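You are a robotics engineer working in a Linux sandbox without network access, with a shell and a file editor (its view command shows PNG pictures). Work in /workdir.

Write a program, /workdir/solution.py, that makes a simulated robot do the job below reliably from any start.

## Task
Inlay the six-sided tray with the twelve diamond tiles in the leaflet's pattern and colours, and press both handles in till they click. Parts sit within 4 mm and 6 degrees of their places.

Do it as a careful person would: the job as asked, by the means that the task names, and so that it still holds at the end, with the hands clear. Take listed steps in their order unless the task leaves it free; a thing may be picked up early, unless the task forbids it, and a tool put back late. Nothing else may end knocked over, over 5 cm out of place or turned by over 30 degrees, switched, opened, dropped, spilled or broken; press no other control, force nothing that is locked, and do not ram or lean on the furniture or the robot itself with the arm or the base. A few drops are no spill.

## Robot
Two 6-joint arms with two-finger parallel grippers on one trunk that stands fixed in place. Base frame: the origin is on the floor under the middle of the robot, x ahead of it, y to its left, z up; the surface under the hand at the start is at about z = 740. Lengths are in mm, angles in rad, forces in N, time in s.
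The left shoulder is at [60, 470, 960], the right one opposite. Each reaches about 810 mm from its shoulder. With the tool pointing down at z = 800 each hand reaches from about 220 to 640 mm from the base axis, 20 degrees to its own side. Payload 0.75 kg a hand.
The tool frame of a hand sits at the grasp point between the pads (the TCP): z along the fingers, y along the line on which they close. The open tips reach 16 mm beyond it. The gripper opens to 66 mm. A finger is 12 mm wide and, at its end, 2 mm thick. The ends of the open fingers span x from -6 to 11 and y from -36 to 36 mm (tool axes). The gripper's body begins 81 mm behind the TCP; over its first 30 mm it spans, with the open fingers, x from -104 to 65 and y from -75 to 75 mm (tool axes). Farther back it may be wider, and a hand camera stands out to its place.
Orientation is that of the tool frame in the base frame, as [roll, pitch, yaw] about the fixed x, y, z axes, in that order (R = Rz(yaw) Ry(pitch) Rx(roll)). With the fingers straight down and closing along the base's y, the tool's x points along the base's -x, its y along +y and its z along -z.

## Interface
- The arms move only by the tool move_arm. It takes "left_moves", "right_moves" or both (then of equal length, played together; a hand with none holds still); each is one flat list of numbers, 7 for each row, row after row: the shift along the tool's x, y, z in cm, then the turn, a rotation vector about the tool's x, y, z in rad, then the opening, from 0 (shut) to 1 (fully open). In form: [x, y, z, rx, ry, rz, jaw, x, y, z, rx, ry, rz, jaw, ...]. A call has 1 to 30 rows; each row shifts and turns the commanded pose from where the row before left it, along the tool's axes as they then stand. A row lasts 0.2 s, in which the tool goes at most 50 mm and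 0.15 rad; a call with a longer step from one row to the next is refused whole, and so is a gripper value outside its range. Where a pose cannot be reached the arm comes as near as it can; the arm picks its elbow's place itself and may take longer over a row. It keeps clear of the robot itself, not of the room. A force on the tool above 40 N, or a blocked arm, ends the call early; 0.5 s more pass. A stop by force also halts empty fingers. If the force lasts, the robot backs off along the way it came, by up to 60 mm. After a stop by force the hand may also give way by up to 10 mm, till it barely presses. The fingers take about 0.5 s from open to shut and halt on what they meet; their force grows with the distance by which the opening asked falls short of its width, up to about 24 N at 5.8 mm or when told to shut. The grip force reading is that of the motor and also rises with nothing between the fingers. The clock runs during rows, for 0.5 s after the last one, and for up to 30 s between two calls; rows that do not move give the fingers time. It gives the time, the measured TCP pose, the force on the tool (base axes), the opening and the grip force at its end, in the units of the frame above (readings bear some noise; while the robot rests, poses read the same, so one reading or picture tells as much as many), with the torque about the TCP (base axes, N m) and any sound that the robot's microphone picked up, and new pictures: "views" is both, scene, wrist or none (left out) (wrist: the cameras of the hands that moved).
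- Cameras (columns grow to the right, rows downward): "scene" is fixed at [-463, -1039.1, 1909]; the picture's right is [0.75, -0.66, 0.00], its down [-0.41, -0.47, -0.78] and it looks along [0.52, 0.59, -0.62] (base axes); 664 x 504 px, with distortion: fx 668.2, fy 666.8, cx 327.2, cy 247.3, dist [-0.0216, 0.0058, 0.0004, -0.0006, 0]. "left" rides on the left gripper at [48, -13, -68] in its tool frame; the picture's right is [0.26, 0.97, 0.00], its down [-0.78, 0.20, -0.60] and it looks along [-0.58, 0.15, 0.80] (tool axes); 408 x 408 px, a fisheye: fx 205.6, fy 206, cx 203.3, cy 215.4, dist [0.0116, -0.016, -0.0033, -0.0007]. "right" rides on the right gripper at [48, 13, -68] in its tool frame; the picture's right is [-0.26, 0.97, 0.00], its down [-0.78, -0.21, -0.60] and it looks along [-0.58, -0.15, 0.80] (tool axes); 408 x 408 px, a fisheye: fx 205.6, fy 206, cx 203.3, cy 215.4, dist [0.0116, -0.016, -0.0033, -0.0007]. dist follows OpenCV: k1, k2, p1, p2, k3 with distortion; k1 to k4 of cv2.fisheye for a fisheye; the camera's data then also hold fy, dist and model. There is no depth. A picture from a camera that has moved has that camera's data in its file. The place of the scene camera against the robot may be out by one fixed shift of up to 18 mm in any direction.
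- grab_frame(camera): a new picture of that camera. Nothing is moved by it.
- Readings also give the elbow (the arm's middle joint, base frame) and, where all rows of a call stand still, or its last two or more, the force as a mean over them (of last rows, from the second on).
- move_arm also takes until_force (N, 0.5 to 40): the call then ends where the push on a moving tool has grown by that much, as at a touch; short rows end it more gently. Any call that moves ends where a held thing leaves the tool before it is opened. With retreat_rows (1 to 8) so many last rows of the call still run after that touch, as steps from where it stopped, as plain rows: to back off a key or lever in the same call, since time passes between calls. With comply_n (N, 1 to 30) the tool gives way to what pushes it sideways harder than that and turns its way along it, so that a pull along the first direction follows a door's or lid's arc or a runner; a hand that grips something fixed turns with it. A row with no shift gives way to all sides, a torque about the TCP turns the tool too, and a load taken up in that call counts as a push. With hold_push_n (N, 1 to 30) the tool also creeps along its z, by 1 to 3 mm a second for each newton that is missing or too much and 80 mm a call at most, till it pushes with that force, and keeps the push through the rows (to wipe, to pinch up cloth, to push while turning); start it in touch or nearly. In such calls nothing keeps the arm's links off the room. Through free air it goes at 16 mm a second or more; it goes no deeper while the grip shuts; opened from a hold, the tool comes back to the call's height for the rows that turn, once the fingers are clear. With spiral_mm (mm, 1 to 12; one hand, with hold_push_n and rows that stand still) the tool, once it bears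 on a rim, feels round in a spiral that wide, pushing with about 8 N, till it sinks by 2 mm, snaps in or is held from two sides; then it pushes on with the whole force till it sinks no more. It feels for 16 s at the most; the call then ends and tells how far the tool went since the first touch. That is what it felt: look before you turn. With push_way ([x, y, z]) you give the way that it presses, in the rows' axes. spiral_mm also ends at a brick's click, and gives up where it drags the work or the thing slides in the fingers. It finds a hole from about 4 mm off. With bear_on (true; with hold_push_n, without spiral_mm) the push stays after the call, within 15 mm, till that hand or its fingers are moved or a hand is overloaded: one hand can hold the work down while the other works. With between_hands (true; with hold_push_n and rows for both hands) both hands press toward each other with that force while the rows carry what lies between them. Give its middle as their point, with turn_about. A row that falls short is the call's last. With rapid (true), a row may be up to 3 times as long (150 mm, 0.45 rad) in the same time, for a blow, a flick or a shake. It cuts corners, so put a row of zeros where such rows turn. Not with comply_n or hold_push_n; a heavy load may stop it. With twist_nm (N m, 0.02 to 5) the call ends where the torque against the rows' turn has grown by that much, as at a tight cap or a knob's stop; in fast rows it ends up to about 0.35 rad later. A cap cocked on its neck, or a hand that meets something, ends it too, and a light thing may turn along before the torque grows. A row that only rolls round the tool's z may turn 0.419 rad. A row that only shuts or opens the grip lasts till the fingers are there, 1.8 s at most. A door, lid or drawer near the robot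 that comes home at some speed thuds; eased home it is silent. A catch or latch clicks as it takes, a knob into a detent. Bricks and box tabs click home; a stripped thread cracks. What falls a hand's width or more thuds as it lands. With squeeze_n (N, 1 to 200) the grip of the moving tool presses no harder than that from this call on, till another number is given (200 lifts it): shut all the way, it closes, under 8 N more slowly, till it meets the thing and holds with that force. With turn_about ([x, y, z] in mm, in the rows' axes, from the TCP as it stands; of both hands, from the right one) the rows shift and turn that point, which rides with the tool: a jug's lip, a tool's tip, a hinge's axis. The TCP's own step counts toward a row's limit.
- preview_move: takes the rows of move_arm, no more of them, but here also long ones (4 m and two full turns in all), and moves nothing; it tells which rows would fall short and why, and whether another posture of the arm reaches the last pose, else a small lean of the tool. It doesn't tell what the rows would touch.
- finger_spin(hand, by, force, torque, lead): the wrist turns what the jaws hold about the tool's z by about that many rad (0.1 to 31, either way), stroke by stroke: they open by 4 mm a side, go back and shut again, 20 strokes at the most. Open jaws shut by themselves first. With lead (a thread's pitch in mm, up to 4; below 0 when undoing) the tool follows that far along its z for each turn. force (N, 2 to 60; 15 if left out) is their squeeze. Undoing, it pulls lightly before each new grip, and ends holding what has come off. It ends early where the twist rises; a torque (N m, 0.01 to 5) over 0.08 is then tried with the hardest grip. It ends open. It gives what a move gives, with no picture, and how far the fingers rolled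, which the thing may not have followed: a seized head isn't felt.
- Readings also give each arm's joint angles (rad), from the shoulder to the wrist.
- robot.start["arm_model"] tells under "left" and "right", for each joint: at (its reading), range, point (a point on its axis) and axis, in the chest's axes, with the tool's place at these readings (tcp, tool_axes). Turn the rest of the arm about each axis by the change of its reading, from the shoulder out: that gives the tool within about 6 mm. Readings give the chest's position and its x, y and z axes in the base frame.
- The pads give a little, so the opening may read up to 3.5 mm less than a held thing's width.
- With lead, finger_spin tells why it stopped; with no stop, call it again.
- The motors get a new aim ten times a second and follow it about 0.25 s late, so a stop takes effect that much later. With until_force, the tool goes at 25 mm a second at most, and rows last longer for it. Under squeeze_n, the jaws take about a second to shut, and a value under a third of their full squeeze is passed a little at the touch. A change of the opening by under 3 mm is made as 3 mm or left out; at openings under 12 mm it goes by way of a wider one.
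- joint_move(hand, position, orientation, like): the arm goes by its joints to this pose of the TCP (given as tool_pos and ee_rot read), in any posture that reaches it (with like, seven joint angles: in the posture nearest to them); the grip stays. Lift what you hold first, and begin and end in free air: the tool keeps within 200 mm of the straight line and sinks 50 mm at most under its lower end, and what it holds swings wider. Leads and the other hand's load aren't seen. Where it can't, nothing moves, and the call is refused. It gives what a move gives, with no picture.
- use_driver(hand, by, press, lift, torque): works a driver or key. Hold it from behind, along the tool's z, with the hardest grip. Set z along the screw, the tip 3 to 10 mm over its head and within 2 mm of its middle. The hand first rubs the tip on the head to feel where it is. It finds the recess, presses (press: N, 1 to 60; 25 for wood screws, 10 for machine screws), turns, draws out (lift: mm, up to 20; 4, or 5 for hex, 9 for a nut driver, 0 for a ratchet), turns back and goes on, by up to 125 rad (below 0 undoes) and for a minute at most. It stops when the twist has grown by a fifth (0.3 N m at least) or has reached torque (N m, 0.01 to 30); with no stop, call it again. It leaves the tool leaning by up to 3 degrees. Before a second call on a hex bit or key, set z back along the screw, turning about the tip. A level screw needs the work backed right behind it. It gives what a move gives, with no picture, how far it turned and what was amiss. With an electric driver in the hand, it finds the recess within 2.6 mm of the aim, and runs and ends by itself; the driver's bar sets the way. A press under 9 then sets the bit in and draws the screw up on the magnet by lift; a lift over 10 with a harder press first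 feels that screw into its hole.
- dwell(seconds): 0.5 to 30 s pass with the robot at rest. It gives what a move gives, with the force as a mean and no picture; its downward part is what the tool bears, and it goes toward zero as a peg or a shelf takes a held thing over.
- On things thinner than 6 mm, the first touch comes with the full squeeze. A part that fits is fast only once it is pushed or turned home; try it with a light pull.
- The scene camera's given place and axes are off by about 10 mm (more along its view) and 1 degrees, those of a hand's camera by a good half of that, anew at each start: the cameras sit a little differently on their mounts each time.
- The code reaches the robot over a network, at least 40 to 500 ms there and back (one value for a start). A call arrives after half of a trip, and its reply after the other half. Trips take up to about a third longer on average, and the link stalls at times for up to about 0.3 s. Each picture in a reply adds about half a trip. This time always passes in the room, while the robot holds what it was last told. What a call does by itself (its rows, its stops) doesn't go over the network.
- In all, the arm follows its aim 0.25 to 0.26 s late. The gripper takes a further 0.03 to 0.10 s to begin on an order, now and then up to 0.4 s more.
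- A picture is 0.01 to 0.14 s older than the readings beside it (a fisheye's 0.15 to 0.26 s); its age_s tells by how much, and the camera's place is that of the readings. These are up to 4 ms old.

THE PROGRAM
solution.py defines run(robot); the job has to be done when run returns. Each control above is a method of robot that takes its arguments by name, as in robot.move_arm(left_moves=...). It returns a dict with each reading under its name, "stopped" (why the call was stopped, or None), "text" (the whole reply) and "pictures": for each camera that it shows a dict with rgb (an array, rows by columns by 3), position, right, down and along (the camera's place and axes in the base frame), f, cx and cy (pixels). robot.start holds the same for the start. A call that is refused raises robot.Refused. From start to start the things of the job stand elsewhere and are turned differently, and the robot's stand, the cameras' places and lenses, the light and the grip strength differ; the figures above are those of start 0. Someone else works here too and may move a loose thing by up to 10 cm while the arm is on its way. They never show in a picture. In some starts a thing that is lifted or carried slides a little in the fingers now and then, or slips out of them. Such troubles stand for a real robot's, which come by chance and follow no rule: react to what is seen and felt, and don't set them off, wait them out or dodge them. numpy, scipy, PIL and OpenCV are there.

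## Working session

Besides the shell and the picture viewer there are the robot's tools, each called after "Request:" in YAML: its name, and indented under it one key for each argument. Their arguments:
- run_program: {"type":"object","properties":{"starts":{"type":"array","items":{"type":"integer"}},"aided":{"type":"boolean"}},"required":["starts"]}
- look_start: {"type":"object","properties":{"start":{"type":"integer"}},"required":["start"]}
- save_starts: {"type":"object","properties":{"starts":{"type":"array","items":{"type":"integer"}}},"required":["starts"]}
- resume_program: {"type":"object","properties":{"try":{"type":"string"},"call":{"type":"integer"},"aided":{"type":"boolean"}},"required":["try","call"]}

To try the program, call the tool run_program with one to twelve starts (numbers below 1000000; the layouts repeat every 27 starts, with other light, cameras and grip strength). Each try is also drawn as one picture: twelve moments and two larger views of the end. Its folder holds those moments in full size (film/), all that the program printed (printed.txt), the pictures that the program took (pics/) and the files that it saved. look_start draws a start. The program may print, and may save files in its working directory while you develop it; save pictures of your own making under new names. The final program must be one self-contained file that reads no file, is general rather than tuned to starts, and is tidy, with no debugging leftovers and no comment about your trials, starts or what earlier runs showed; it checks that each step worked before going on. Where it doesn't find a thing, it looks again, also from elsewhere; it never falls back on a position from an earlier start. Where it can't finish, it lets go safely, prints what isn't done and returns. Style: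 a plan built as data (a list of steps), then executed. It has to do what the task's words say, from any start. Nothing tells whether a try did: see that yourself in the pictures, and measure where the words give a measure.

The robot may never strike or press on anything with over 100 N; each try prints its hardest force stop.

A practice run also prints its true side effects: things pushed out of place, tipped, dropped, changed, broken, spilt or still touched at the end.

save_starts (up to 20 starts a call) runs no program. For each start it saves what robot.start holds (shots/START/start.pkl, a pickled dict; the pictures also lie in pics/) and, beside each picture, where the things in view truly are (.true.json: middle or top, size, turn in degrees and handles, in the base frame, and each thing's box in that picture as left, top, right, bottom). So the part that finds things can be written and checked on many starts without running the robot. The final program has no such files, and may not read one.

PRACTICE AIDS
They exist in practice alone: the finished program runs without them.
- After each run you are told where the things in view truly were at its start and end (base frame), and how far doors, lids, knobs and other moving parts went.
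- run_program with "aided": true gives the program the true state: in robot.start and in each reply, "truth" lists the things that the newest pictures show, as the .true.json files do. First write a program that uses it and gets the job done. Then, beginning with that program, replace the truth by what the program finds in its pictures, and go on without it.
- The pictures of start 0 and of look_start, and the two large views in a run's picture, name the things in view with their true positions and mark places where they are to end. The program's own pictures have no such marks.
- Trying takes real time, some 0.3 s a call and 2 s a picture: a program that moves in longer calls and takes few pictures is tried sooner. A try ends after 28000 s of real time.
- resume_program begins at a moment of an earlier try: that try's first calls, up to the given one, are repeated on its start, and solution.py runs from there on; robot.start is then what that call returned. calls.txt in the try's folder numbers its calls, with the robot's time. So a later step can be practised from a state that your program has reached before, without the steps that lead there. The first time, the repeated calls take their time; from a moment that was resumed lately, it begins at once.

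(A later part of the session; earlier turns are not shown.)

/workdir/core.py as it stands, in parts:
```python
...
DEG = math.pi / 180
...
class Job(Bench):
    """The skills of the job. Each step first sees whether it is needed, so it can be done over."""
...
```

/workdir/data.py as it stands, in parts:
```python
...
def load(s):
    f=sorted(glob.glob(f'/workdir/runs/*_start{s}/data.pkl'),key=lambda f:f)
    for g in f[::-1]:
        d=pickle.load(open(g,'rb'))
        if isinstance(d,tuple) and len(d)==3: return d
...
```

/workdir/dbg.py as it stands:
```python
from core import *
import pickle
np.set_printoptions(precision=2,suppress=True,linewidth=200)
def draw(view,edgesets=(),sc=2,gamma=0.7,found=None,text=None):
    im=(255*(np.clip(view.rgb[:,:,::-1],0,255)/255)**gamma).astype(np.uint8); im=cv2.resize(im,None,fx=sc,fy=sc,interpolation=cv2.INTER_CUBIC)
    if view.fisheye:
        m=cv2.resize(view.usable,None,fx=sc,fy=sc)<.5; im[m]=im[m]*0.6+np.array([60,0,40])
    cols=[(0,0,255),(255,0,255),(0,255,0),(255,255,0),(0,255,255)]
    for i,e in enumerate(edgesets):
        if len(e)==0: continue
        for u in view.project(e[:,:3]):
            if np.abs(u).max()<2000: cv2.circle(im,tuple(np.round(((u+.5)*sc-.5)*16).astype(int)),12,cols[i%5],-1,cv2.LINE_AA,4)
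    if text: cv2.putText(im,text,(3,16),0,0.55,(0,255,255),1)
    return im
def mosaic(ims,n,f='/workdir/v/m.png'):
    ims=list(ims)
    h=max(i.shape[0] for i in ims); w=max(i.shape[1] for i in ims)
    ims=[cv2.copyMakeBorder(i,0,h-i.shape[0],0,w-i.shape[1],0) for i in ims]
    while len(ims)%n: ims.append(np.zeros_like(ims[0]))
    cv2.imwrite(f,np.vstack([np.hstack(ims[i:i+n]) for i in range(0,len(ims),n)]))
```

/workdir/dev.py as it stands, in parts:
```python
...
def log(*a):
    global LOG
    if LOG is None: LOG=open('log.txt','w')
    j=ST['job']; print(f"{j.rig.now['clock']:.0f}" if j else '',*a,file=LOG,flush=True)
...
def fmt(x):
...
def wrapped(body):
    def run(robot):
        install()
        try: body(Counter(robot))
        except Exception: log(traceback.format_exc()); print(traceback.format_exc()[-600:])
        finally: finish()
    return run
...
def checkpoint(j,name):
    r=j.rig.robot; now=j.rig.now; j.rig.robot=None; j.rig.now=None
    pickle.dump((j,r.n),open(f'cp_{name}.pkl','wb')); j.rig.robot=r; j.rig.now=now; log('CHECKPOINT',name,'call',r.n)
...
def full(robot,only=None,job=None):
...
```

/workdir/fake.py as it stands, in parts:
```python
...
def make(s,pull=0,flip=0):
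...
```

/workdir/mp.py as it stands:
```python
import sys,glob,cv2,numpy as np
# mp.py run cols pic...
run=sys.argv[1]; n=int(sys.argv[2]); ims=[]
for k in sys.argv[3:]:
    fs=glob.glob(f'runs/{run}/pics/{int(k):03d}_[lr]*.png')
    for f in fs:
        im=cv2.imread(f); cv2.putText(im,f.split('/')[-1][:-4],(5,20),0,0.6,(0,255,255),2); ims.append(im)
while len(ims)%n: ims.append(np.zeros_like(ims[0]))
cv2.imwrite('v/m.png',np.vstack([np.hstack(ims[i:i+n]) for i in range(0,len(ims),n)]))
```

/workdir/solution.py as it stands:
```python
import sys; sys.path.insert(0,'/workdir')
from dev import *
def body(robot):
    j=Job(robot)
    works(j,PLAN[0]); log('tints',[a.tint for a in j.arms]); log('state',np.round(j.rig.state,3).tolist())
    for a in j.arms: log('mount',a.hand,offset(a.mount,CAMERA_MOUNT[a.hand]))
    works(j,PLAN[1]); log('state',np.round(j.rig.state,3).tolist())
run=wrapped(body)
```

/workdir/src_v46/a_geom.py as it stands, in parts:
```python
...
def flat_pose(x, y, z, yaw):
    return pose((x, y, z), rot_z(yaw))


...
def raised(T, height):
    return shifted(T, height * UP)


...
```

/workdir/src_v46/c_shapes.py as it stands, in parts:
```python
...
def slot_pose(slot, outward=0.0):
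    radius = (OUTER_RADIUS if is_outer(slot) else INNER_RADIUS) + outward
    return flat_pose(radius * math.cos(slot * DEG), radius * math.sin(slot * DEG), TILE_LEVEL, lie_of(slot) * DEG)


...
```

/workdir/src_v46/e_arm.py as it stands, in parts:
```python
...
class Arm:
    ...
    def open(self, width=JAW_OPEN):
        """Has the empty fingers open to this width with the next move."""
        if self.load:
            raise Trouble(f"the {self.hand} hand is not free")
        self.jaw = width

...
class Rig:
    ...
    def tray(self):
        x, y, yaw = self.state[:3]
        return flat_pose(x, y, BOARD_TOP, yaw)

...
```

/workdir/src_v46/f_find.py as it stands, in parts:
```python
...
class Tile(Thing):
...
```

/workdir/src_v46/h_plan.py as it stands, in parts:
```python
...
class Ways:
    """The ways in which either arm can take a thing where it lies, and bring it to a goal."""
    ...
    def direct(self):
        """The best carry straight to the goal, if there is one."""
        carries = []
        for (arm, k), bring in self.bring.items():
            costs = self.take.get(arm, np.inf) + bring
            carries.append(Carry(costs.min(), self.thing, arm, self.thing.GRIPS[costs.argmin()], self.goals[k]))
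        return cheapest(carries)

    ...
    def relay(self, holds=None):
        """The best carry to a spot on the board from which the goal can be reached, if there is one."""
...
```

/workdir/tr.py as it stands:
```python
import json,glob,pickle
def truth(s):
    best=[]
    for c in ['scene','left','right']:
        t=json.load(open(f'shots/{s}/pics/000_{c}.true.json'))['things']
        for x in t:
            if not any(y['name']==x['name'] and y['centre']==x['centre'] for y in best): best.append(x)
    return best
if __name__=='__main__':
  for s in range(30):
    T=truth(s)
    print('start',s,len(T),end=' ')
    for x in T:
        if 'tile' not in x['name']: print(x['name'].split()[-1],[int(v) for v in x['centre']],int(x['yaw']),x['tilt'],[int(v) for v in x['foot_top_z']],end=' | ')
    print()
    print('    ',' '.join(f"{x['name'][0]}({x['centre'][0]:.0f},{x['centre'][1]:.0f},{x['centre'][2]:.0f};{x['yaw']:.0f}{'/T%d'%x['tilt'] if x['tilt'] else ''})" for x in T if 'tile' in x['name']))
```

```bash
cd /workdir && cp core.py solution.py; head -50 runs/049_start228/log.txt | cut -c1-420; cat vw.py | head -40
```

```text
0 > get_ready 
11  < fit_mount  = fit(-2.6,-5.2,-4.7 y0.4 t0.5) 295/306 
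11  < spot_tray  = [(497.7,71.4,754.4 y1.8 t2.9) 0.90] 
23  < fit_mount  = fit(5.7,4.1,2.4 y-0.2 t0.6) 295/306 
23  < spot_tray  = [(502.6,52.5,742.5 y4.8 t2.4) 0.65] 
23  > find_tray  R
27   < spot_tray  = [(503.0,62.2,741.6 y0.5 t0.9) 0.78] 
27    tray view6 281 284 [  2.5  -9.  -16. ] [-5.15 -2.89  1.09]
31   tray view7 211 218 [1.3 0.7 0.9] [ 0.02 -0.3  -0.17]
31  > find_tray  L
40   < spot_tray  = [(497.0,69.0,756.6 y3.2 t1.1) 0.88] 
40    tray view8 359 367 [  3.8 -12.6   0.5] [-0.99 -0.12  2.04]
44   tray view9 319 327 [-0.5  0.9 -0.8] [0.02 0.22 0.16]
44  < read_leaflet  = [(774.5,110.3,740.9 y-1.0 t0.0)  0.49] 
44 tints [array([ 0.21, -0.19], dtype=float32), array([ 0.27, -0.43], dtype=float32)]
44 state [496.978, 79.414, 0.016, 0.001, 0.0, -0.0, 0.018, 0.01, 0.036, 0.21, 0.035, -0.086, 0.003, -0.0, 0.003, -0.186, 0.862, 0.563, -0.0, 0.001, 0.0, 0.014, -0.091, -0.13, 0.0, -0.001, 0.001, -0.012, -0.003, -0.001, 0.074, -0.017, 0.003, -0.074, -0.113, 0.002, -0.001, -0.002, 0.001, 0.215, -1.182, 0.042, 0.021, 0.012, -0.008, -0.004, -0.014, 0.001, -0.0, 0.0, -0.0]
44 mount left [ 2.8   4.48  4.99 -0.01 -0.   -0.01]
44 mount right [-5.17 -3.54 -2.01  0.01 -0.01  0.  ]
44 > survey 
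48   tray view10 161 175 [ 1.9  0.6 -1.1] [0.26 0.02 0.03]
56   tray view12 354 362 [0.  0.4 0. ] [ 0.03 -0.15  0.07]
64   tray view13 57 58 [-1.2 -0.2 -0.7] [-0.07  0.1   0.09]
72   tray view15 270 275 [2.4 2.6 4.5] [ 0.32 -0.46 -0.02]
72  > study  blue(477.1,79.6,755.0 y0.4 t0.0) [312.1, -147.4, 765.0] [view10 view11 view12 view13 view14 view15]
79    tray view16 250 283 [0.3 0.7 0.8] [ 0.03 -0.2  -0.05]
82    tray view17 289 327 [ 0.4 -1.  -0.1] [-0.02 -0.09 -0.11]
82   < locate  = fit(311.1,-145.7,767.4 y59.0 t0.4) 60/61 
82  < study  = True 
82  > study  cream(477.0,79.5,755.0 y0.4 t0.0) [264.0, -378.5, 765.0] [view10 view11 view12 view13 view14 view15]
91  < study  = False 
91  > study  cream(477.0,79.5,755.0 y0.4 t0.0) [273.0, -450.5, 765.0] [view10 view11 view12 view13 view14 view15]
99   < locate  = fit(243.3,-569.1,772.7 y157.5 t40.3) 17/72 
99   < locate  = fit(204.8,-442.7,775.5 y29.6 t45.2) 20/72 
99  < study  = False 
99  > study  brass(477.0,79.5,755.0 y0.4 t0.0) [399.0, 392.5, 765.0] [view10 view11 view12 view13 view14 view15]
103    tray view22 54 58 [-0.5 -0.8  0.3] [-0.08  0.04 -0.11]
106   < locate  = fit(389.2,358.5,761.1 y148.1 t85.0) 16/175 
106   < locate  = fit(480.0,372.4,781.4 y47.1 t68.9) 6/126 
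106   < locate  = fit(382.0,339.7,766.6 y-18.3 t66.0) 23/200 
106  < study  = False [2.2s]
106  > study  brass(477.0,79.4,755.0 y0.4 t0.0) [366.0, 299.5, 765.0] [view10 view11 view12 view13 view14 view15]
112    tray view24 219 231 [-0.2  0.7  0.1] [-0.06 -0.03  0.11]
116    tray view25 70 81 [-1.  -0.3 -0.3] [-0.01  0.08 -0.14]
116   < locate  = fit(352.6,310.6,775.3 y-176.7 t63.4) 14/197 
116   < locate  = fit(384.9,346.7,756.5 y-13.7 t60.8) 23/202 
116   < locate  = fit(487.8,361.5,763.9 y43.1 t67.8) 8/136 
116  < study  = False [2.5s]
116  > study  brass(477.3,79.3,755.0 y0.3 t0.0) [603.0, 212.5, 765.0] [view10 view11 view12 view13 view14 view15]
123    tray view26 135 159 [-0.3  0.2  0.5] [ 0.03  0.12 -0.  ]
126    tray view27 56 56 [ 0.6  0.  -0.4] [ 0.03 -0.04  0.05]
import sys,cv2,numpy as np
# usage: vw.py cols scale files...
n=int(sys.argv[1]); sc=float(sys.argv[2]); ims=[]
for f in sys.argv[3:]:
    im=cv2.resize(cv2.imread(f),None,fx=sc,fy=sc,interpolation=cv2.INTER_CUBIC if sc>1 else cv2.INTER_AREA)
    cv2.putText(im,f.split('/')[-1][:-4],(3,16),0,0.55,(0,255,255),1); ims.append(im)
h=max(i.shape[0] for i in ims); w=max(i.shape[1] for i in ims)
ims=[cv2.copyMakeBorder(i,0,h-i.shape[0],0,w-i.shape[1],0) for i in ims]
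while len(ims)%n: ims.append(np.zeros_like(ims[0]))
cv2.imwrite('/workdir/v/m.png',np.vstack([np.hstack(ims[i:i+n]) for i in range(0,len(ims),n)]))
```

```bash
cd /workdir && awk '$2>930 && $2<1130' runs/048_start224/calls.txt | awk '{printf "%s:%s ",$1,$2}' | cut -c1-1500; echo; ls runs/048_start224/pics | grep png | sort -n | awk -F_ '$1>400 && $1<520' | tr '\n' ' '; cat runs/048_start224/pics/000_left.json | head -c 900
```

```text
401:930.8 402:937.8 403:939.9 404:941.0 405:943.1 406:944.2 407:946.3 408:948.0 409:950.0 410:952.9 411:959.8 412:962.5 413:963.6 414:965.9 415:967.0 416:968.9 417:971.2 418:972.3 419:974.6 420:976.7 421:978.2 422:979.7 423:982.0 424:983.3 425:984.4 426:990.3 427:994.8 428:995.9 429:997.9 430:1000.2 431:1001.9 432:1004.0 433:1006.3 434:1008.2 435:1009.9 436:1012.4 437:1014.0 438:1015.1 439:1017.2 440:1018.3 441:1020.3 442:1022.8 443:1024.5 444:1026.6 445:1028.9 446:1030.6 447:1032.3 448:1034.8 449:1036.4 450:1037.5 451:1042.4 452:1043.5 453:1045.5 454:1048.0 455:1049.7 456:1051.8 457:1054.1 458:1055.8 459:1057.7 460:1060.2 461:1061.8 462:1062.9 463:1068.7 464:1072.0 465:1073.0 466:1075.0 467:1077.4 468:1079.3 469:1081.6 470:1087.9 471:1091.0 472:1093.1 473:1094.2 474:1096.9 475:1098.0 476:1100.7 477:1101.8 478:1103.7 479:1106.2 480:1108.0 481:1110.3 482:1116.4 483:1119.7 484:1121.8 485:1122.9 486:1125.6 487:1126.7 488:1129.8 

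403_left.png 406_left.png 413_left.png 415_left.png 418_left.png 425_left.png 429_right.png 439_right.png 442_left.png 453_left.png 457_right.png 459_right.png 466_right.png 469_right.png 472_right.png 479_right.png 482_left.png 492_left.png 495_left.png 505_left.png 507_left.png 517_left.png {"position": [279.5, 121.2, 1067.6], "right": [-0.2483, 0.9685, 0.0176], "down": [0.7855, 0.1907, 0.5887], "along": [0.5668, 0.16, -0.8082], "f": 205.6, "cx": 203.3, "cy": 215.4, "fy": 206.0, "dist": [0.0116, -0.016, -0.0033, -0.0007], "model": "fisheye", "age_s": 0.185}
```

```bash
cd /workdir && python - <<'E'
import glob,json,re
fs=sorted(glob.glob('runs/048_start224/pics/*_[lr]*.json'),key=lambda f:int(f.split('/')[-1].split('_')[0]))
for f in fs:
    n=int(f.split('/')[-1].split('_')[0])
    if 425<=n<=640:
        d=json.load(open(f)); print(f.split('/')[-1][:-5].replace('left','L').replace('right','R'),[round(x) for x in d['position']],end='; ')
E
```

```text
425_L [445, 155, 906]; 429_R [442, -38, 876]; 439_R [450, -36, 871]; 442_L [445, 78, 883]; 453_L [453, 82, 879]; 457_R [493, -222, 885]; 459_R [492, -222, 848]; 466_R [433, -25, 881]; 469_R [433, -26, 855]; 472_R [432, -25, 838]; 479_R [430, -26, 891]; 482_L [387, 128, 896]; 492_L [387, 128, 893]; 495_L [415, 143, 904]; 505_L [421, 143, 898]; 507_L [388, 96, 900]; 517_L [389, 98, 894]; 521_R [311, -284, 902]; 529_R [346, -356, 917]; 531_R [266, -239, 915]; 533_R [296, -294, 906]; 541_R [332, -367, 918]; 543_R [252, -247, 916]; 546_R [290, -298, 904]; 554_R [318, -377, 920]; 556_R [238, -257, 917]; 558_L [460, 145, 982]; 560_L [366, 360, 1061]; 562_L [513, 377, 1028]; 564_L [412, 127, 1038]; 567_R [360, -212, 1057]; 569_R [509, -233, 1023]; 572_R [313, 22, 1004]; 575_L [524, 254, 915]; 577_L [567, 388, 919]; 579_R [386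, -95, 912]; 581_R [268, -18, 906]; 584_L [318, 271, 961]; 586_L [249, 468, 940]; 588_L [467, 488, 961]; 590_L [581, 466, 950]; 592_L [546, 285, 961]; 594_L [429, 119, 938]; 598_R [310, -120, 960]; 600_R [312, -322, 960]; 602_R [462, -342, 958]; 604_R [577, -323, 950]; 606_R [508, -141, 948]; 608_R [355, 29, 921]; 611_L [448, 104, 922]; 613_L [387, 128, 893]; 623_L [386, 126, 896]; 626_L [390, 96, 902]; 636_L [390, 99, 898]; 638_L [417, 144, 901]; 
```

```bash
cd /workdir && python mp.py 048_start224 4 457 466 479 521 529 531 533 541 543 546 554 556 && python -c "
import cv2; im=cv2.imread('v/m.png'); cv2.imwrite('v/m.png',cv2.resize(im,None,fx=0.8,fy=0.8,interpolation=cv2.INTER_AREA))"; cat src/h_plan.py | sed -n 1,150p
```

```text
# ---------------------------------------------------------------- choosing grips

Carry = namedtuple("Carry", "cost thing arm grip goal")
BARE = Relief([])
STANDOFF = 4.5                      # of the shut fingers from what they are about to push
PUSHER = np.array([p for p in np.vstack(both_fingers(hull_points(FINGER_END, 41), 0)) if p[2] > TIP - 12])


def strain(arm, poses, least=LEAST_ROOM):
    """A cost for having the hand at each pose, which grows toward the end of the arm's reach and with past troubles."""
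    room = joint_room(arm.solver()(poses))
    return np.where(room > least, 0.03 / np.maximum(room, least), np.inf) + 0.3 * arm.troubles_near(poses)


def approach_strain(arm, poses, height):
    """The strain of coming down to each pose from this height."""
    return np.maximum(strain(arm, poses), strain(arm, pose(height * UP) @ poses))


def room_under(relief, poses, opening):
    """How far the hand could sink at these poses; the lower finger of a tilted one may just brush."""
    return relief.clearance(poses, hand_parts(opening)) + 5 * np.abs(poses[:, 2, 1])


def grip_costs(arm, grips, T, relief):
    """What each grip costs an arm on a thing at this pose; infinite where the hand cannot get there."""
    poses = T @ np.array([grip.T for grip in grips])
    costs = approach_strain(arm, poses, 35) + 0.2 * (1 + poses[:, 2, 2])
    openings = np.array([grip.opening for grip in grips])
    for opening in set(openings):
        chosen = np.isfinite(costs) & (openings == opening)
        if chosen.any():
            gap = room_under(relief, poses[chosen], opening)
            costs[chosen] += np.where(gap > 0, 0.1 * np.exp(-gap), np.inf)
    return costs


class Ways:
    """The ways in which either arm can take a thing where it lies, and bring it to a goal."""

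    def __init__(self, bench, thing, goal=None):
        self.bench, self.thing, self.relief = bench, thing, bench.relief(thing)
        own = np.array([grip.cost for grip in thing.GRIPS])
        T = thing.rests(self.relief)(thing.T[None])[0]
        T = T if apart(T, thing.T)[0] < 4 else thing.T
        across = goal is not None and apply(inv(bench.rig.tray), np.array([T[:3, 3], goal[:3, 3]]))[:, 1].prod() < 0
        extra = 0.3 * thing.moves + thing.CROSSING_COST * across
        self.take = {arm: own + extra + grip_costs(arm, thing.GRIPS, T, self.relief)
                     for arm in bench.arms if thing in bench.lying() and not bench.burdens(thing)}
        own = np.where([grip.fitting for grip in thing.GRIPS], own, np.inf)
        self.goals = [] if goal is None else twins(goal)
        self.bring = {(arm, k): own + 2 * grip_costs(arm, thing.GRIPS, T, self.relief)
                      for arm in bench.arms for k, T in enumerate(self.goals)
                      if isinstance(thing, Tile) or arm.side * (inv(bench.rig.tray) @ T)[1, 3] > 0}

    def direct(self):
        """The best carry straight to the goal, if there is one."""
        carries = []
        for (arm, k), bring in self.bring.items():
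            costs = self.take.get(arm, np.inf) + bring
            carries.append(Carry(costs.min(), self.thing, arm, self.thing.GRIPS[costs.argmin()], self.goals[k]))
        return cheapest(carries)

    def free_spots(self):
        """Frames on the bare board in which the thing could lie with room around it."""
        spots = np.array([self.bench.board @ flat_pose(x, y, 0, yaw * DEG)
                          for x in range(-140, 141, 20) for y in range(-380, 381, 20) for yaw in range(0, 360, 15)])
        points = carried(spots @ self.thing.LYING, self.thing.POINTS[::2])
        return spots[np.all([self.relief.height(points, room) == BOARD_TOP for room in (0, 14)], (0, 2))]

    def lowered(self, grip, shares):
        """The ways to have a held thing on a bare top, as costs and poses: flat, or tilted to spare the hand."""
        for flip, share in itertools.product(twins(np.eye(4)), shares):
            T = self.thing.LYING @ flip
            fingers = (T @ grip.T)[:3, 2]
            tilt = share * math.acos(np.clip(-fingers[2], -1, 1))
            T = self.thing.rests(BARE)(nudged(T, np.r_[0, 0, 0, tilt * unit(np.cross(UP, fingers))])[None])[0]
            lack = -room_under(BARE, (T @ grip.T)[None], grip.opening)[0]
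            if lack < 13 * share ** 2:
                yield (tilt / (20 * DEG)) ** 2, raised(T, max(lack, 0) - TABLE_TOP)

    def options_at(self, spots, holds, shares=(0,)):
        """For each spot the best of these holds (cost, arm, grip): its cost, and its arm, grip and the thing's pose."""
        table, options = [], []
        for cost, arm, grip in holds:
            for extra, T in self.lowered(grip, shares) if len([o for o in options if o[0] is arm]) < 90 else ():
                table.append(cost + extra + strain(arm, spots @ (T @ grip.T)))
                options.append((arm, grip, T))
        if not options:
            return np.full(len(spots), np.inf), []
        return np.min(table, 0), [options[k] for k in np.argmin(table, 0)]

    def holds(self, tables):
        """The usable grips of these tables of costs (by arm), the cheapest first."""
        holds = [(costs[k], arm, self.thing.GRIPS[k])
                 for arm, costs in tables for k in np.flatnonzero(np.isfinite(costs))]
        return sorted(holds, key=lambda hold: hold[0])

    def relay(self, holds=None):
        """The best carry to a spot on the board from which the goal can be reached, if there is one."""
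        spots = self.free_spots()
        if not len(spots):
            return None
        costs, first = self.options_at(spots, holds or self.holds(self.take.items()), (0, 0.35, 0.7, 1))
        hops = [first]
        if len(self.goals):
            onward, second = self.options_at(spots, self.holds((arm, costs) for (arm, _), costs in self.bring.items()))
            costs, hops = costs + onward, [first, second]
        costs = costs + np.linalg.norm(spots[:, :2, 3] - self.thing.place[:2], axis=1) / 4000
        from_brink = spots[:, 0, 3] - self.bench.board[0, 3] + BOARD_HALF[0]        # the table ends just beyond it
        costs = costs + 1.5 * np.exp(-from_brink / 40)
        for other in self.bench.lying(self.thing):
            costs = costs + 0.5 * np.exp((60 - np.linalg.norm(spots[:, :2, 3] - other.place[:2], axis=1)) / 25)
        for k in np.argsort(costs)[:min(600, np.isfinite(costs).sum())]:
            if all(room_under(self.relief, (spots[k] @ T @ grip.T)[None], grip.opening + 4)[0] > -1
                   for _, grip, T in (hop[k] for hop in hops)):
                arm, grip, T = first[k]
                return Carry(costs[k], self.thing, arm, grip, spots[k] @ T)
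        return None


def easiest(arms, poses):
    """The arm, and the one of these poses, with which the hand is most upright and has reach to spare."""
    poses = np.array(poses)
    costs = np.array([approach_strain(arm, poses, 50) + 1 + poses[:, 2, 2] for arm in arms])
    if np.isinf(costs.min()):
        raise Trouble("a place is out of reach")
    return arms[costs.min(1).argmin()], poses[costs.min(0).argmin()]


def pushing_pose(R, point, way, depth):
    """The shut hand with axes R, about to push this way on a wall whose top edge runs through the point."""
    T = grip_pose(R, point, -UP, depth)
    ahead = apply(T, PUSHER) - point
    return shifted(T, -((ahead[ahead[:, 2] < 0] @ way).max() + STANDOFF) * way)


def lug_grips(side):
    """Poses, in the tray's frame, in which a hand can grip across a lug and the rim beside it."""
    point = np.array([-43, side * (RIM_IN + LUG_OUT) / 2, RIM_TOP])
    return [grip_pose(tool_axes(0, lean * DEG), point, -UP, 8) for lean in range(0, 36, 5)]


def lug_pushes(side):
    """Poses, in the tray's frame, from which a shut hand can push on a lug's near end."""
    return [pushing_pose(tool_axes(0, 27 * DEG), np.array([-LUG_HALF, side * (HOLE_Y + 1), LUG_TOP]), AHEAD, 13)]
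```

View /workdir/v/m.png

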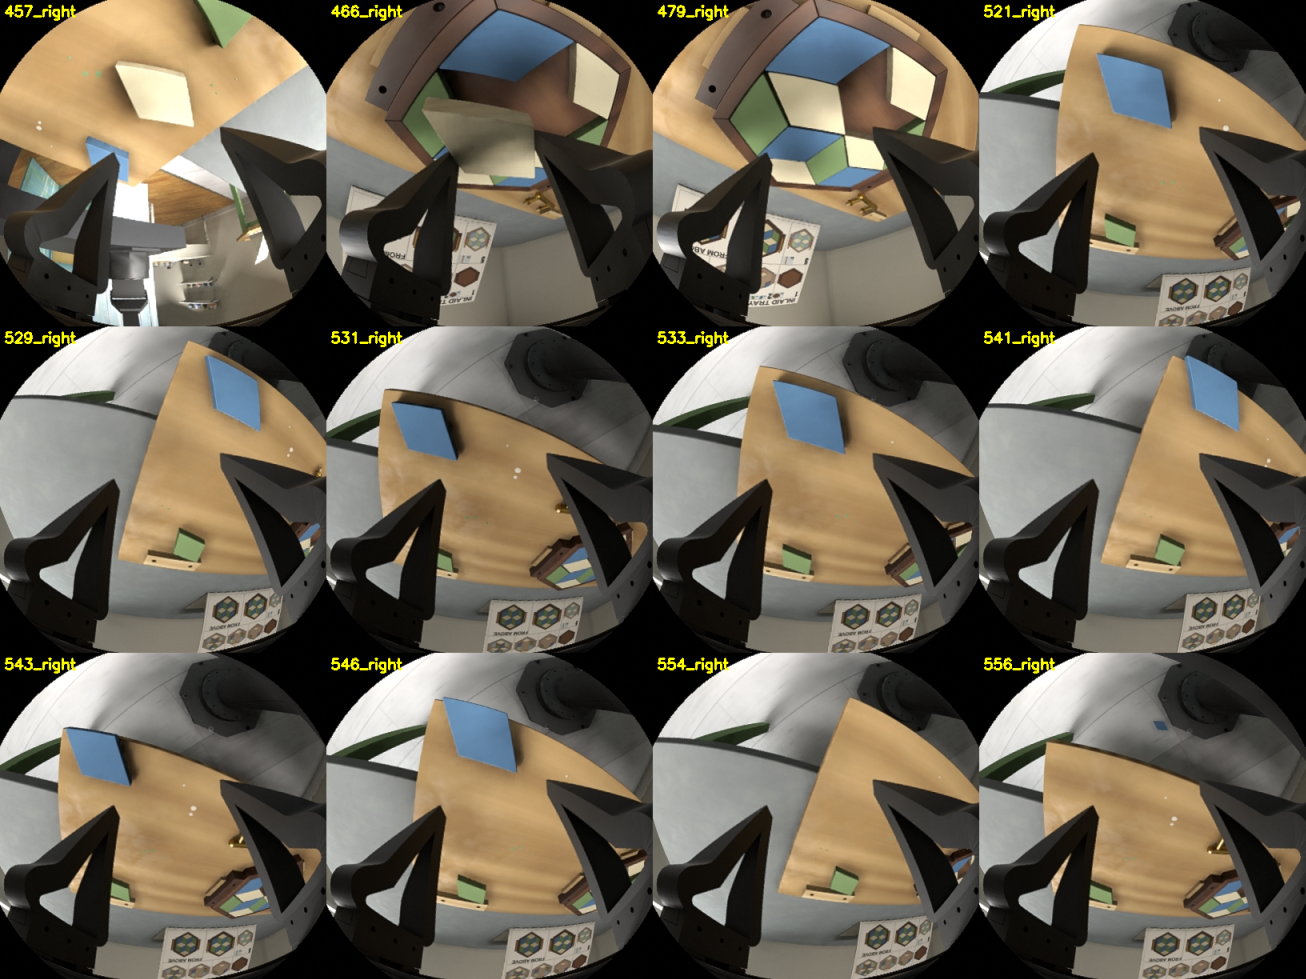

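```bash
cd /workdir && sed -n 150,220p src/h_plan.py; grep -n "class Relief" -A62 src/c_shapes.py; grep -n "^BOARD_HALF\|^TABLE_TOP\|^TRAY_ON_BOARD\|BOARD_HALF =\|TILE_LEVEL =\|TILE_LEVEL," src/*.py; python mp.py 048_start224 4 482 492 495 505 507 517 558 564 && python -c "
import cv2; im=cv2.imread('v/m.png'); cv2.imwrite('v/m.png',cv2.resize(im,None,fx=0.9,fy=0.9,interpolation=cv2.INTER_AREA))"
```

```text
def shove_options():
    """The hand's poses from which a tile can be pushed by a side, the directions, and costs; in the tile's frame."""
    options = []
    for bearing, turn, lean, along in itertools.product((60, 120, 240, 300), range(0, 360, 15), range(0, 41, 8),
                                                        (0, 7, -7)):
        way, side, _ = rot_z(bearing * DEG).T
        T = pushing_pose(tool_axes((bearing + turn) * DEG, lean * DEG), along * side - TILE_WIDTH / 2 * way, way, 6.5)
        options.append((T, way, 0.3 * (lean / 30) ** 2 + abs(along) / 20 + 0.3 * abs(math.cos(turn * DEG))))
    return [np.array(column) for column in zip(*options)]


SHOVES = shove_options()


def best_shove(bench, tile, way):
    """How to push a tile about this way, if there is room: an arm, its shut hand beside the tile, the direction."""
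    poses, ways = tile.T @ SHOVES[0], unit(SHOVES[1] @ tile.T[:3, :3].T * [1, 1, 0])
    costs = SHOVES[2] - 3 * ways @ unit(way)
    costs[(bench.relief(tile).clearance(poses, hand_parts(0)) < 0) | (ways @ unit(way) < 0.3)] = np.inf
    costs = np.array([costs + 2 * approach_strain(arm, poses, 45) for arm in bench.arms])
    if np.isinf(costs.min()):
        return None
    best = costs.min(0).argmin()
    return bench.arms[costs[:, best].argmin()], poses[best], ways[best]


def best_drag(bench, thing):
    """How to draw a thing nearer by bearing on it with the shut fingers: an arm, its first pose and its shift."""
    arm, others = bench.arm_near(thing.place), bench.relief(thing)
    radial, points = math.atan2(*(thing.place - shoulder(arm.hand))[1::-1]), apply(thing.T, thing.POINTS)
    outward, tops = rot_z(radial)[:, 0], apply(thing.T, 0.9 * thing.INSIDE) + np.ravel(thing.RADII)[0] * UP
    poses = np.array([grip_pose(tool_axes(radial, lean * DEG), top + 11 * outward, -UP, 3)
                      for top in tops for lean in range(0, 55, 3)])
    aside = np.abs(np.cross(outward, poses[:, :3, 3] - thing.place)[:, 2])
    costs, drags = strain(arm, poses, LEAST_ROOM / 2) + 1 + poses[:, 2, 2] + aside / 100, []
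    for distance in (50, 35, 20):
        shifts = np.linspace(0, -distance, 11)[:, None] * outward
        gap = np.min([others.clearance(pose(shift) @ poses, hand_parts(0)) for shift in shifts[::5]], 0)
        if (others.height(points + shifts[:, None]) < others.height(points) + 1).all():
            drags += [(costs[k] - distance / 100, arm, poses[k], shifts[-1])
                      for k in np.flatnonzero((gap > 0) & (costs < 9))]
    return min(drags, key=lambda drag: drag[0])[1:] if drags else None


def cheapest(carries):
    return min((carry for carry in carries if carry and np.isfinite(carry.cost)), key=lambda c: c.cost, default=None)


def outline_of(T):
    return apply(T, at_height(TILE_CORNERS, 0))[:, :2]


def room_about(T, neighbours, shifts=np.zeros((1, 2))):
    """The least gap to the rim and to these poses of tiles that a tile has at each shift from a pose in the tray."""
    own = outline_of(T)
    corners = own + shifts[:, None]
    room = RIM_IN - (corners @ side_normals(hexagon(RIM_IN)).T).max((1, 2))
    for other in map(outline_of, neighbours):
        normals = np.vstack([side_normals(own), side_normals(other)])
        room = np.minimum(room, ((other @ normals.T).min(0) - (corners @ normals.T).max(1)).max(1))
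    return room


def easiest_entry(slot, neighbours):
    """The pose near a slot at which a tile has most room, and that room."""
    aim = slot_pose(slot, 0.0 if is_outer(slot) else 1.2)
    shifts = np.array(list(itertools.product(np.arange(-4, 4.1, 0.25), repeat=2)))
    room = room_about(aim, neighbours, shifts)
    best = np.argmax(np.minimum(room, 2.2) - 0.1 * np.linalg.norm(shifts, axis=1))
    return shifted(aim, [*shifts[best], 0]), room[best]
289:class Relief:
290-    """The height of whatever stands on the table, millimetre by millimetre."""
291-    CORNER, SIZE = np.array([100, -850]), np.array([1100, 1700])
292-
293-    def __init__(self, faces):
294-        self.layers = {0: np.full(self.SIZE, TABLE_TOP, np.float32)}
295-        for face in faces:
296-            outline = face[:, :2] - self.CORNER
297-            low, high = (np.clip(ends, 0, self.SIZE - 1).astype(int) for ends in (outline.min(0), outline.max(0) + 2))
298-            if (high > low).all():
299-                mask = np.zeros(high - low, np.uint8)
300-                cv2.fillConvexPoly(mask, np.round((outline - low)[:, ::-1]).astype(np.int32), 1)
301-                a, b, c = np.linalg.lstsq(np.c_[outline - low, np.ones(len(face))], face[:, 2], rcond=None)[0]
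302-                rows, cols = np.indices(mask.shape)
303-                patch = self.layers[0][low[0]:high[0], low[1]:high[1]]
304-                np.maximum(patch, mask * np.minimum(a * rows + b * cols + c, face[:, 2].max()), out=patch)
305-
306-    def height(self, points, room=0):
307-        """The greatest height within this distance of each point."""
308-        if room not in self.layers:
309-            self.layers[room] = cv2.dilate(self.layers[0], np.ones((2 * room + 1, 2 * room + 1), np.uint8))
310-        cells = np.clip(np.round(points[..., :2] - self.CORNER).astype(int), 0, self.SIZE - 1)
311-        return self.layers[room][cells[..., 0], cells[..., 1]]
312-
313-    def clearance(self, poses, parts):
314-        """For each pose, how far the parts that it carries could sink before one lacks its room."""
315-        gaps = []
316-        for points, beside, below in parts:
317-            points = carried(poses, points)
318-            gaps.append((points[..., 2] - self.height(points, beside)).min(1) - below)
319-        return np.min(gaps, 0)
320-
321-    def rested(self, poses, points, radii=0.0):
322-        """The poses let down, or lifted, till the points that they carry just touch."""
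323-        points, poses = carried(poses, points), poses.copy()
324-        poses[:, 2, 3] -= (points[..., 2] - radii - self.height(points)).min(1)
325-        return poses
src/c_shapes.py:4:TABLE_TOP, BOARD_TOP, BOARD_HALF = 740.0, 755.0, (175.0, 430.0)
src/c_shapes.py:5:TRAY_ON_BOARD = 20.0                        # the tray's middle lies this far beyond the board's
src/c_shapes.py:223:OUTER_RADIUS, INNER_RADIUS, TILE_LEVEL = 84.5, 48.8, FLOOR + TILE_THICK
src/c_shapes.py:239:    return flat_pose(radius * math.cos(slot * DEG), radius * math.sin(slot * DEG), TILE_LEVEL, lie_of(slot) * DEG)
src/f_find.py:206:        starts = [flat_pose(*self.kept[:2, 3], TILE_LEVEL, yaw_of(self.kept))]
```

View /workdir/v/m.png

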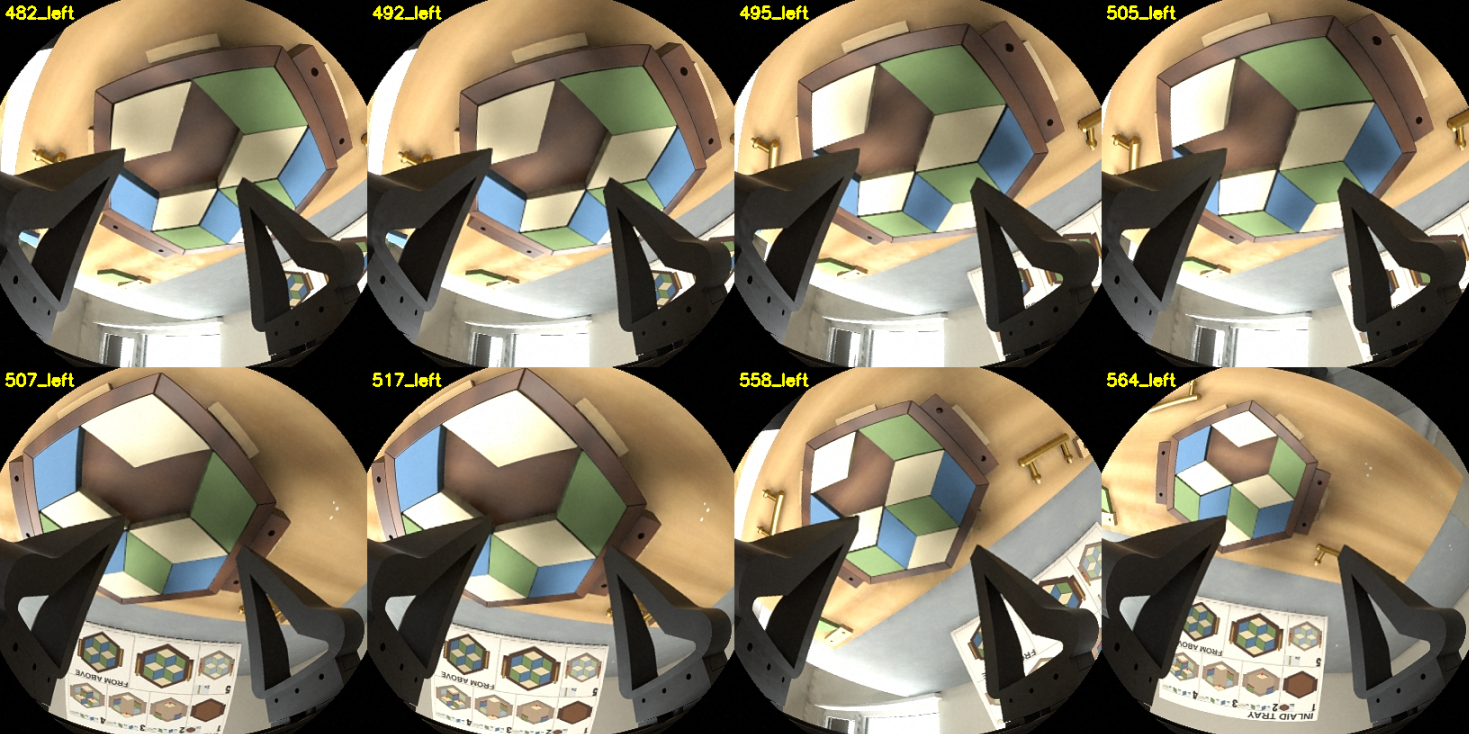

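```bash
cd /workdir && cat fake.py | head -40; cat t35.py | head -40; sed -n 175,235p src/f_find.py
```

```text
import pickle,types
from core import *
from tr import truth
def handle_pose(x,flip=0):
    """truth: yaw 0 = bar along y; centre of bounding box"""
    best=None
    for s in (1,-1):
        R=rot_z((x['yaw']-90)*DEG)@rot_x(s*x['tilt']*DEG)
        T=pose(np.array(x['centre'])+R@np.array([0,0,16.5]),R)
        if s==(1 if not flip else -1): best=T
    return best
def make(s,pull=0,flip=0):
    robot=types.SimpleNamespace(start=pickle.load(open(f'/workdir/shots/{s}/start.pkl','rb')))
    j=Job(robot); T=truth(s); tr=[x for x in T if x['name']=='six-sided tray'][0]
    j.rig.state[:3]=[tr['centre'][0]-pull,tr['centre'][1],0]; j.leaflet=flat_pose(tr['centre'][0]+290,tr['centre'][1],740,0)
    for x in T:
        if 'tile' in x['name']: j.things.append(Tile(j.rig,x['name'].split()[0],flat_pose(x['centre'][0]-pull,x['centre'][1],x['centre'][2]+6,x['yaw']*DEG)))
        if 'handle' in x['name']:
            rel=j.relief(); c=[shifted(handle_pose(x,f),(-pull,0,0)) for f in (0,1)]
            def misfit(T):
                P=apply(T,Handle.POINTS); g=P[:,2]-Handle.RADII-rel.height(P); bar=np.abs(Handle.POINTS[:,2])<1
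                return abs(g.min())+abs(g[~bar&(Handle.POINTS[:,2]<-20)].min())*.3+abs(g[bar].min())*.3
            c.sort(key=misfit); T=c[flip] if misfit(c[1])-misfit(c[0])<1 else c[0]
            j.things.append(Handle(j.rig,'brass',T))
    return j
import glob,re,numpy as np
first=[];rest=[]
for f in sorted(glob.glob('runs/03[468]_*/log.txt')):
    L=open(f).read().split('\n'); infind=False
    for l in L:
        if '> find_tray' in l: infind=True
        if '< find_tray' in l or '! find_tray' in l: infind=False
        m=re.search(r' tray view(\d+) (\d+) (\d+) \[(.*?)\] \[(.*?)\]',l)
        if m:
            s=int(m[2])/int(m[3]); d=np.linalg.norm([float(x) for x in m[4].split()])
            (first if infind else rest).append((s,int(m[2]),d,f[5:18],int(m[1])))
print(len(first),len(rest))
print([ (round(x[0],2),x[1],x[3],x[4]) for x in sorted(first) if '139' not in x[3]][:12])
r=[x for x in rest if '139' not in x[3]]
s=np.array([x[0] for x in r]); print(np.percentile(s,[0.1,1,5,10,50]).round(2))
print([(round(x[0],2),x[1],round(x[2],1),x[3],x[4]) for x in sorted(r)][:25])
print([(round(x[0],2),x[1],round(x[2],1),x[3],x[4]) for x in sorted(r,key=lambda x:-x[2])][:15])
    def faces(self):
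        return np.split(self.parts()[0], 2)

    def solids(self):
        return [placed(TILE_SOLID, self.T)]

    def match(self, views, poses):
        """How well each pose puts the tile's colour on it and none around it; a held one shows its sides too."""
        def shown(outline, depths):
            return np.array([[view.evidence_at(self.stuff, carried(poses, outline - depth * UP)) for depth in depths]
                             for view in views])
        inside = shown(self.INSIDE, (0, TILE_THICK) if self.held else (0,))
        outside = shown(self.OUTSIDE, (0, TILE_THICK) if self.held else (3,))
        return (inside.mean(1) - outside.min(1)).mean((0, 2)) / 2

    def judge(self, view, edges, inner, outer):
        """Takes a step for the tile's edge if what lies inside it is like the face farther in."""
        face = view.project(edges[:, POINT] - 5 * edges[:, OUT])[:, None]
        gap = np.log(view.sample(inner) + 12) - np.log(view.sample(face) + 12)
        light = gap.mean(2)
        unlike = (light / 0.3) ** 2 + ((gap - light[..., None]) ** 2).sum(2) / 0.14 ** 2
        return np.exp(-0.5 * unlike * view.sees(face)) * (0.75 + 0.25 * view.sample(inner, view.evidence(self.stuff)))

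    def fit(self, views, T, info, reaches=(6, 4, 2.5, 2), solids=()):
        return fit_edges(views, HELD_TILE_EDGES if self.held else TILE_EDGES, T, info, reaches, solids, self.judge)

    def refit(self, view, solids):
        """In the tray it is taken to lie flat on the floor, unless another pose suits clearly better."""
        free = super().refit(view, solids)
        if not self.in_tray:
            return free
        starts = [flat_pose(*self.kept[:2, 3], TILE_LEVEL, yaw_of(self.kept))]
        starts += [T for T in map(slot_pose, SLOTS) if apart(T, self.kept)[0] < 8]
        flat = max((self.fit([view], self.rig.tray @ T, spread((4, 4, 0.25), (0.3, 0.3, 4)), WIDE_REACHES, solids)
                    for T in starts), key=lambda fit: fit.merit)
        lies_flat = flat.merit > free.merit - 7 or on_floor(inv(self.rig.tray) @ free.T)
        return flat if self.trusts(flat) and lies_flat else free

    def guesses(self, views, place, relief):
        """Poses near a place that suit the colours in the views: in a slot, lying flat, then leaning."""
        def rate(poses):
            return self.match(views, poses)
        for T in (self.rig.tray @ slot_pose(slot) for slot in SLOTS):
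            if np.linalg.norm(T[:2, 3] - place[:2]) < 22 and rate(T[None])[0] > 0.3:
                yield T
        flat = [pose(place, rot_z(yaw * DEG)) for yaw in range(0, 180, 15)]
        yield search(rate, flat, (9, 9, 0, 0, 0, 10), 200, 8, self.rests(relief))[0]
        for way in range(0, 360, 60):
            tilt = rot(25 * DEG * rot_z(way * DEG)[0])
            leaning = [pose(place, tilt @ T[:3, :3]) for T in flat]
            yield search(rate, leaning, (8, 8, 0, 6, 6, 10), 200, 8, self.rests(relief))[0]


def handle_grips():
    """Grips on a handle's bar, posts and collars; only deep ones on the middle of the bar serve to fit it."""
    grips = []
    for turn, lean, back in itertools.product(range(-130, 131, 10), range(-20, 41, 10), (0, math.pi)):
        R = rot_x(turn * DEG) @ tool_axes(back, lean * DEG)
        for depth, x in itertools.product((2.5, 3.5, 5.5, 10.0), (0, 20, -20, 38, -38)):
            shallow = max(0.0, 6 - depth + TIP_HALF * math.sin(abs(lean) * DEG))
            sound = shallow < 4 and (x == 0 and depth > 3 or abs(x) == 20 and depth == 5.5)
```

```bash
cd /workdir && cat > t36.py <<'E'
from fake import *
import glob
s=int(sorted(glob.glob('shots/*'))[0].split('/')[-1]); j=make(s); j.things=[]; j.rig.state[:3]=[478,80,0]
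for x,y,dz in [(316,-277,0),(316,-277,-3),(316,-277,-5),(316,-277,5),(300,-290,0),(280,-305,0)]:
  for yaw in (-121,-31):
    t=Tile(j.rig,'blue',flat_pose(x,y,767+dz,yaw*DEG)); j.things=[t]
    w=Ways(j,t,raised(j.rig.tray@slot_pose(150),8))
    d=w.direct(); r=None if d else w.relay()
    print(x,y,dz,yaw,{a.hand:(round(c.min(),2),int(np.isfinite(c).sum())) for a,c in w.take.items()},{(a.hand,k):round(c.min(),2) for (a,k),c in w.bring.items()},d and round(d.cost,2),r and round(r.cost,2))
E
python t36.py
cat > solution.py <<'E'
import sys; sys.path.insert(0,'/workdir')
from dev import *
import dev
def body(robot):
    dr=Job.drag
    def dr2(self,thing):
        w=Ways(self,thing,raised(self.rig.tray@slot_pose(150),8))
        log('DRAG',fmt(thing),{a.hand:c.min() for a,c in w.take.items()},{(a.hand,k):c.min() for (a,k),c in w.bring.items()},[fmt(t) for t in self.things])
        checkpoint(self,'drag'); raise KeyError('drag')
    Job.drag=dr2
    full(robot,only=('get_ready','survey','draw_board','lay_tile'))
run=wrapped(body)
E
```

```text
316 -277 0 -121 {'left': (np.float64(inf), 0), 'right': (np.float64(0.11), 194)} {('left', 0): np.float64(0.19), ('left', 1): np.float64(0.19), ('right', 0): np.float64(inf), ('right', 1): np.float64(inf)} None 0.84
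316 -277 0 -31 {'left': (np.float64(inf), 0), 'right': (np.float64(0.1), 288)} {('left', 0): np.float64(0.19), ('left', 1): np.float64(0.19), ('right', 0): np.float64(inf), ('right', 1): np.float64(inf)} None 0.84
316 -277 -3 -121 {'left': (np.float64(inf), 0), 'right': (np.float64(0.11), 194)} {('left', 0): np.float64(0.19), ('left', 1): np.float64(0.19), ('right', 0): np.float64(inf), ('right', 1): np.float64(inf)} None 0.84
316 -277 -3 -31 {'left': (np.float64(inf), 0), 'right': (np.float64(0.1), 288)} {('left', 0): np.float64(0.19), ('left', 1): np.float64(0.19), ('right', 0): np.float64(inf), ('right', 1): np.float64(inf)} None 0.84
316 -277 -5 -121 {'left': (np.float64(inf), 0), 'right': (np.float64(0.12), 194)} {('left', 0): np.float64(0.19), ('left', 1): np.float64(0.19), ('right', 0): np.float64(inf), ('right', 1): np.float64(inf)} None 0.86
316 -277 -5 -31 {'left': (np.float64(inf), 0), 'right': (np.float64(0.12), 288)} {('left', 0): np.float64(0.19), ('left', 1): np.float64(0.19), ('right', 0): np.float64(inf), ('right', 1): np.float64(inf)} None 0.85
316 -277 5 -121 {'left': (np.float64(inf), 0), 'right': (np.float64(0.1), 194)} {('left', 0): np.float64(0.19), ('left', 1): np.float64(0.19), ('right', 0): np.float64(inf), ('right', 1): np.float64(inf)} None 0.84
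316 -277 5 -31 {'left': (np.float64(inf), 0), 'right': (np.float64(0.1), 288)} {('left', 0): np.float64(0.19), ('left', 1): np.float64(0.19), ('right', 0): np.float64(inf), ('right', 1): np.float64(inf)} None 0.83
300 -290 0 -121 {'left': (np.float64(inf), 0), 'right': (np.float64(0.11), 194)} {('left', 0): np.float64(0.19), ('left', 1): np.float64(0.19), ('right', 0): np.float64(inf), ('right', 1): np.float64(inf)} None 0.85
300 -290 0 -31 {'left': (np.float64(inf), 0), 'right': (np.float64(0.11), 288)} {('left', 0): np.float64(0.19), ('left', 1): np.float64(0.19), ('right', 0): np.float64(inf), ('right', 1): np.float64(inf)} None 0.85
280 -305 0 -121 {'left': (np.float64(inf), 0), 'right': (np.float64(0.12), 184)} {('left', 0): np.float64(0.19), ('left', 1): np.float64(0.19), ('right', 0): np.float64(inf), ('right', 1): np.float64(inf)} None 0.87
280 -305 0 -31 {'left': (np.float64(inf), 0), 'right': (np.float64(0.12), 288)} {('left', 0): np.float64(0.19), ('left', 1): np.float64(0.19), ('right', 0): np.float64(inf), ('right', 1): np.float64(inf)} None 0.86
```

Request:
run_program:
  starts: [224]

```text
start 224: the program ran to its end; ended at 1500 s after 658 calls; force stops 0; side effects: none; picture: runs/050_start224/film.png
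truly, at the start (base frame, mm): cream diamond tile middle [422.0, 341.0, 761.0], turned 74.0 degrees; cream diamond tile middle [661.0, -122.0, 761.0], turned 162.0 degrees; cream diamond tile middle [548.0, 427.0, 761.0], turned -88.0 degrees; cream diamond tile middle [540.0, -275.0, 761.0], turned 83.0 degrees; green diamond tile middle [538.0, -157.0, 761.0], turned -95.0 degrees; green diamond tile middle [626.0, 307.0, 761.0], turned -88.0 degrees; green diamond tile middle [648.0, -246.0, 761.0], turned -147.0 degrees; green diamond tile middle [443.0, 473.0, 761.0], turned -52.0 degrees; blue diamond tile middle [656.0, 498.0, 761.0], turned 87.0 degrees; blue diamond tile middle [434.0, -156.0, 761.0], turned 164.0 degrees; blue diamond tile middle [538.0, 307.0, 761.0], turned -86.0 degrees; blue diamond tile middle [430.0, -283.0, 761.0], turned -121.0 degrees; brass handle middle [680.0, 292.0, 762.0], turned 176.0 degrees; brass handle middle [757.0, -264.0, 756.0], turned 3.0 degrees; inlay carrying board middle [575.0, 75.0, 753.0], turned -90.0 degrees; six-sided tray middle [595.0, 75.0, 765.0], turned -90.0 degrees
truly, at the end (base frame, mm): cream diamond tile middle [563.0, 73.0, 769.0], turned -91.0 degrees; cream diamond tile middle [480.0, 123.0, 769.0], turned 89.0 degrees; cream diamond tile middle [394.0, 74.0, 769.0], turned 89.0 degrees; cream diamond tile middle [479.0, 25.0, 769.0], turned -92.0 degrees; green diamond tile middle [520.0, 1.0, 769.0], turned -150.0 degrees; green diamond tile middle [438.0, 147.0, 769.0], turned -151.0 degrees; green diamond tile middle [436.0, 50.0, 769.0], turned -152.0 degrees; green diamond tile middle [521.0, 98.0, 769.0], turned -151.0 degrees; blue diamond tile middle [435.0, 1.0, 769.0],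 turned -31.0 degrees; blue diamond tile middle [520.0, 50.0, 769.0], turned 149.0 degrees; blue diamond tile middle [522.0, 146.0, 769.0], turned -31.0 degrees; blue diamond tile middle [436.0, 99.0, 769.0], turned 149.0 degrees; brass handle middle [578.0, 288.0, 762.0], turned 174.0 degrees; brass handle middle [349.0, -52.0, 762.0], turned 17.0 degrees; six-sided tray middle [478.0, 74.0, 765.0], turned -91.0 degrees; inlay carrying board middle [459.0, 74.0, 753.0], turned -90.0 degrees
lay the tile at 150 degrees: the tile does not go into its slot
DONE []
```

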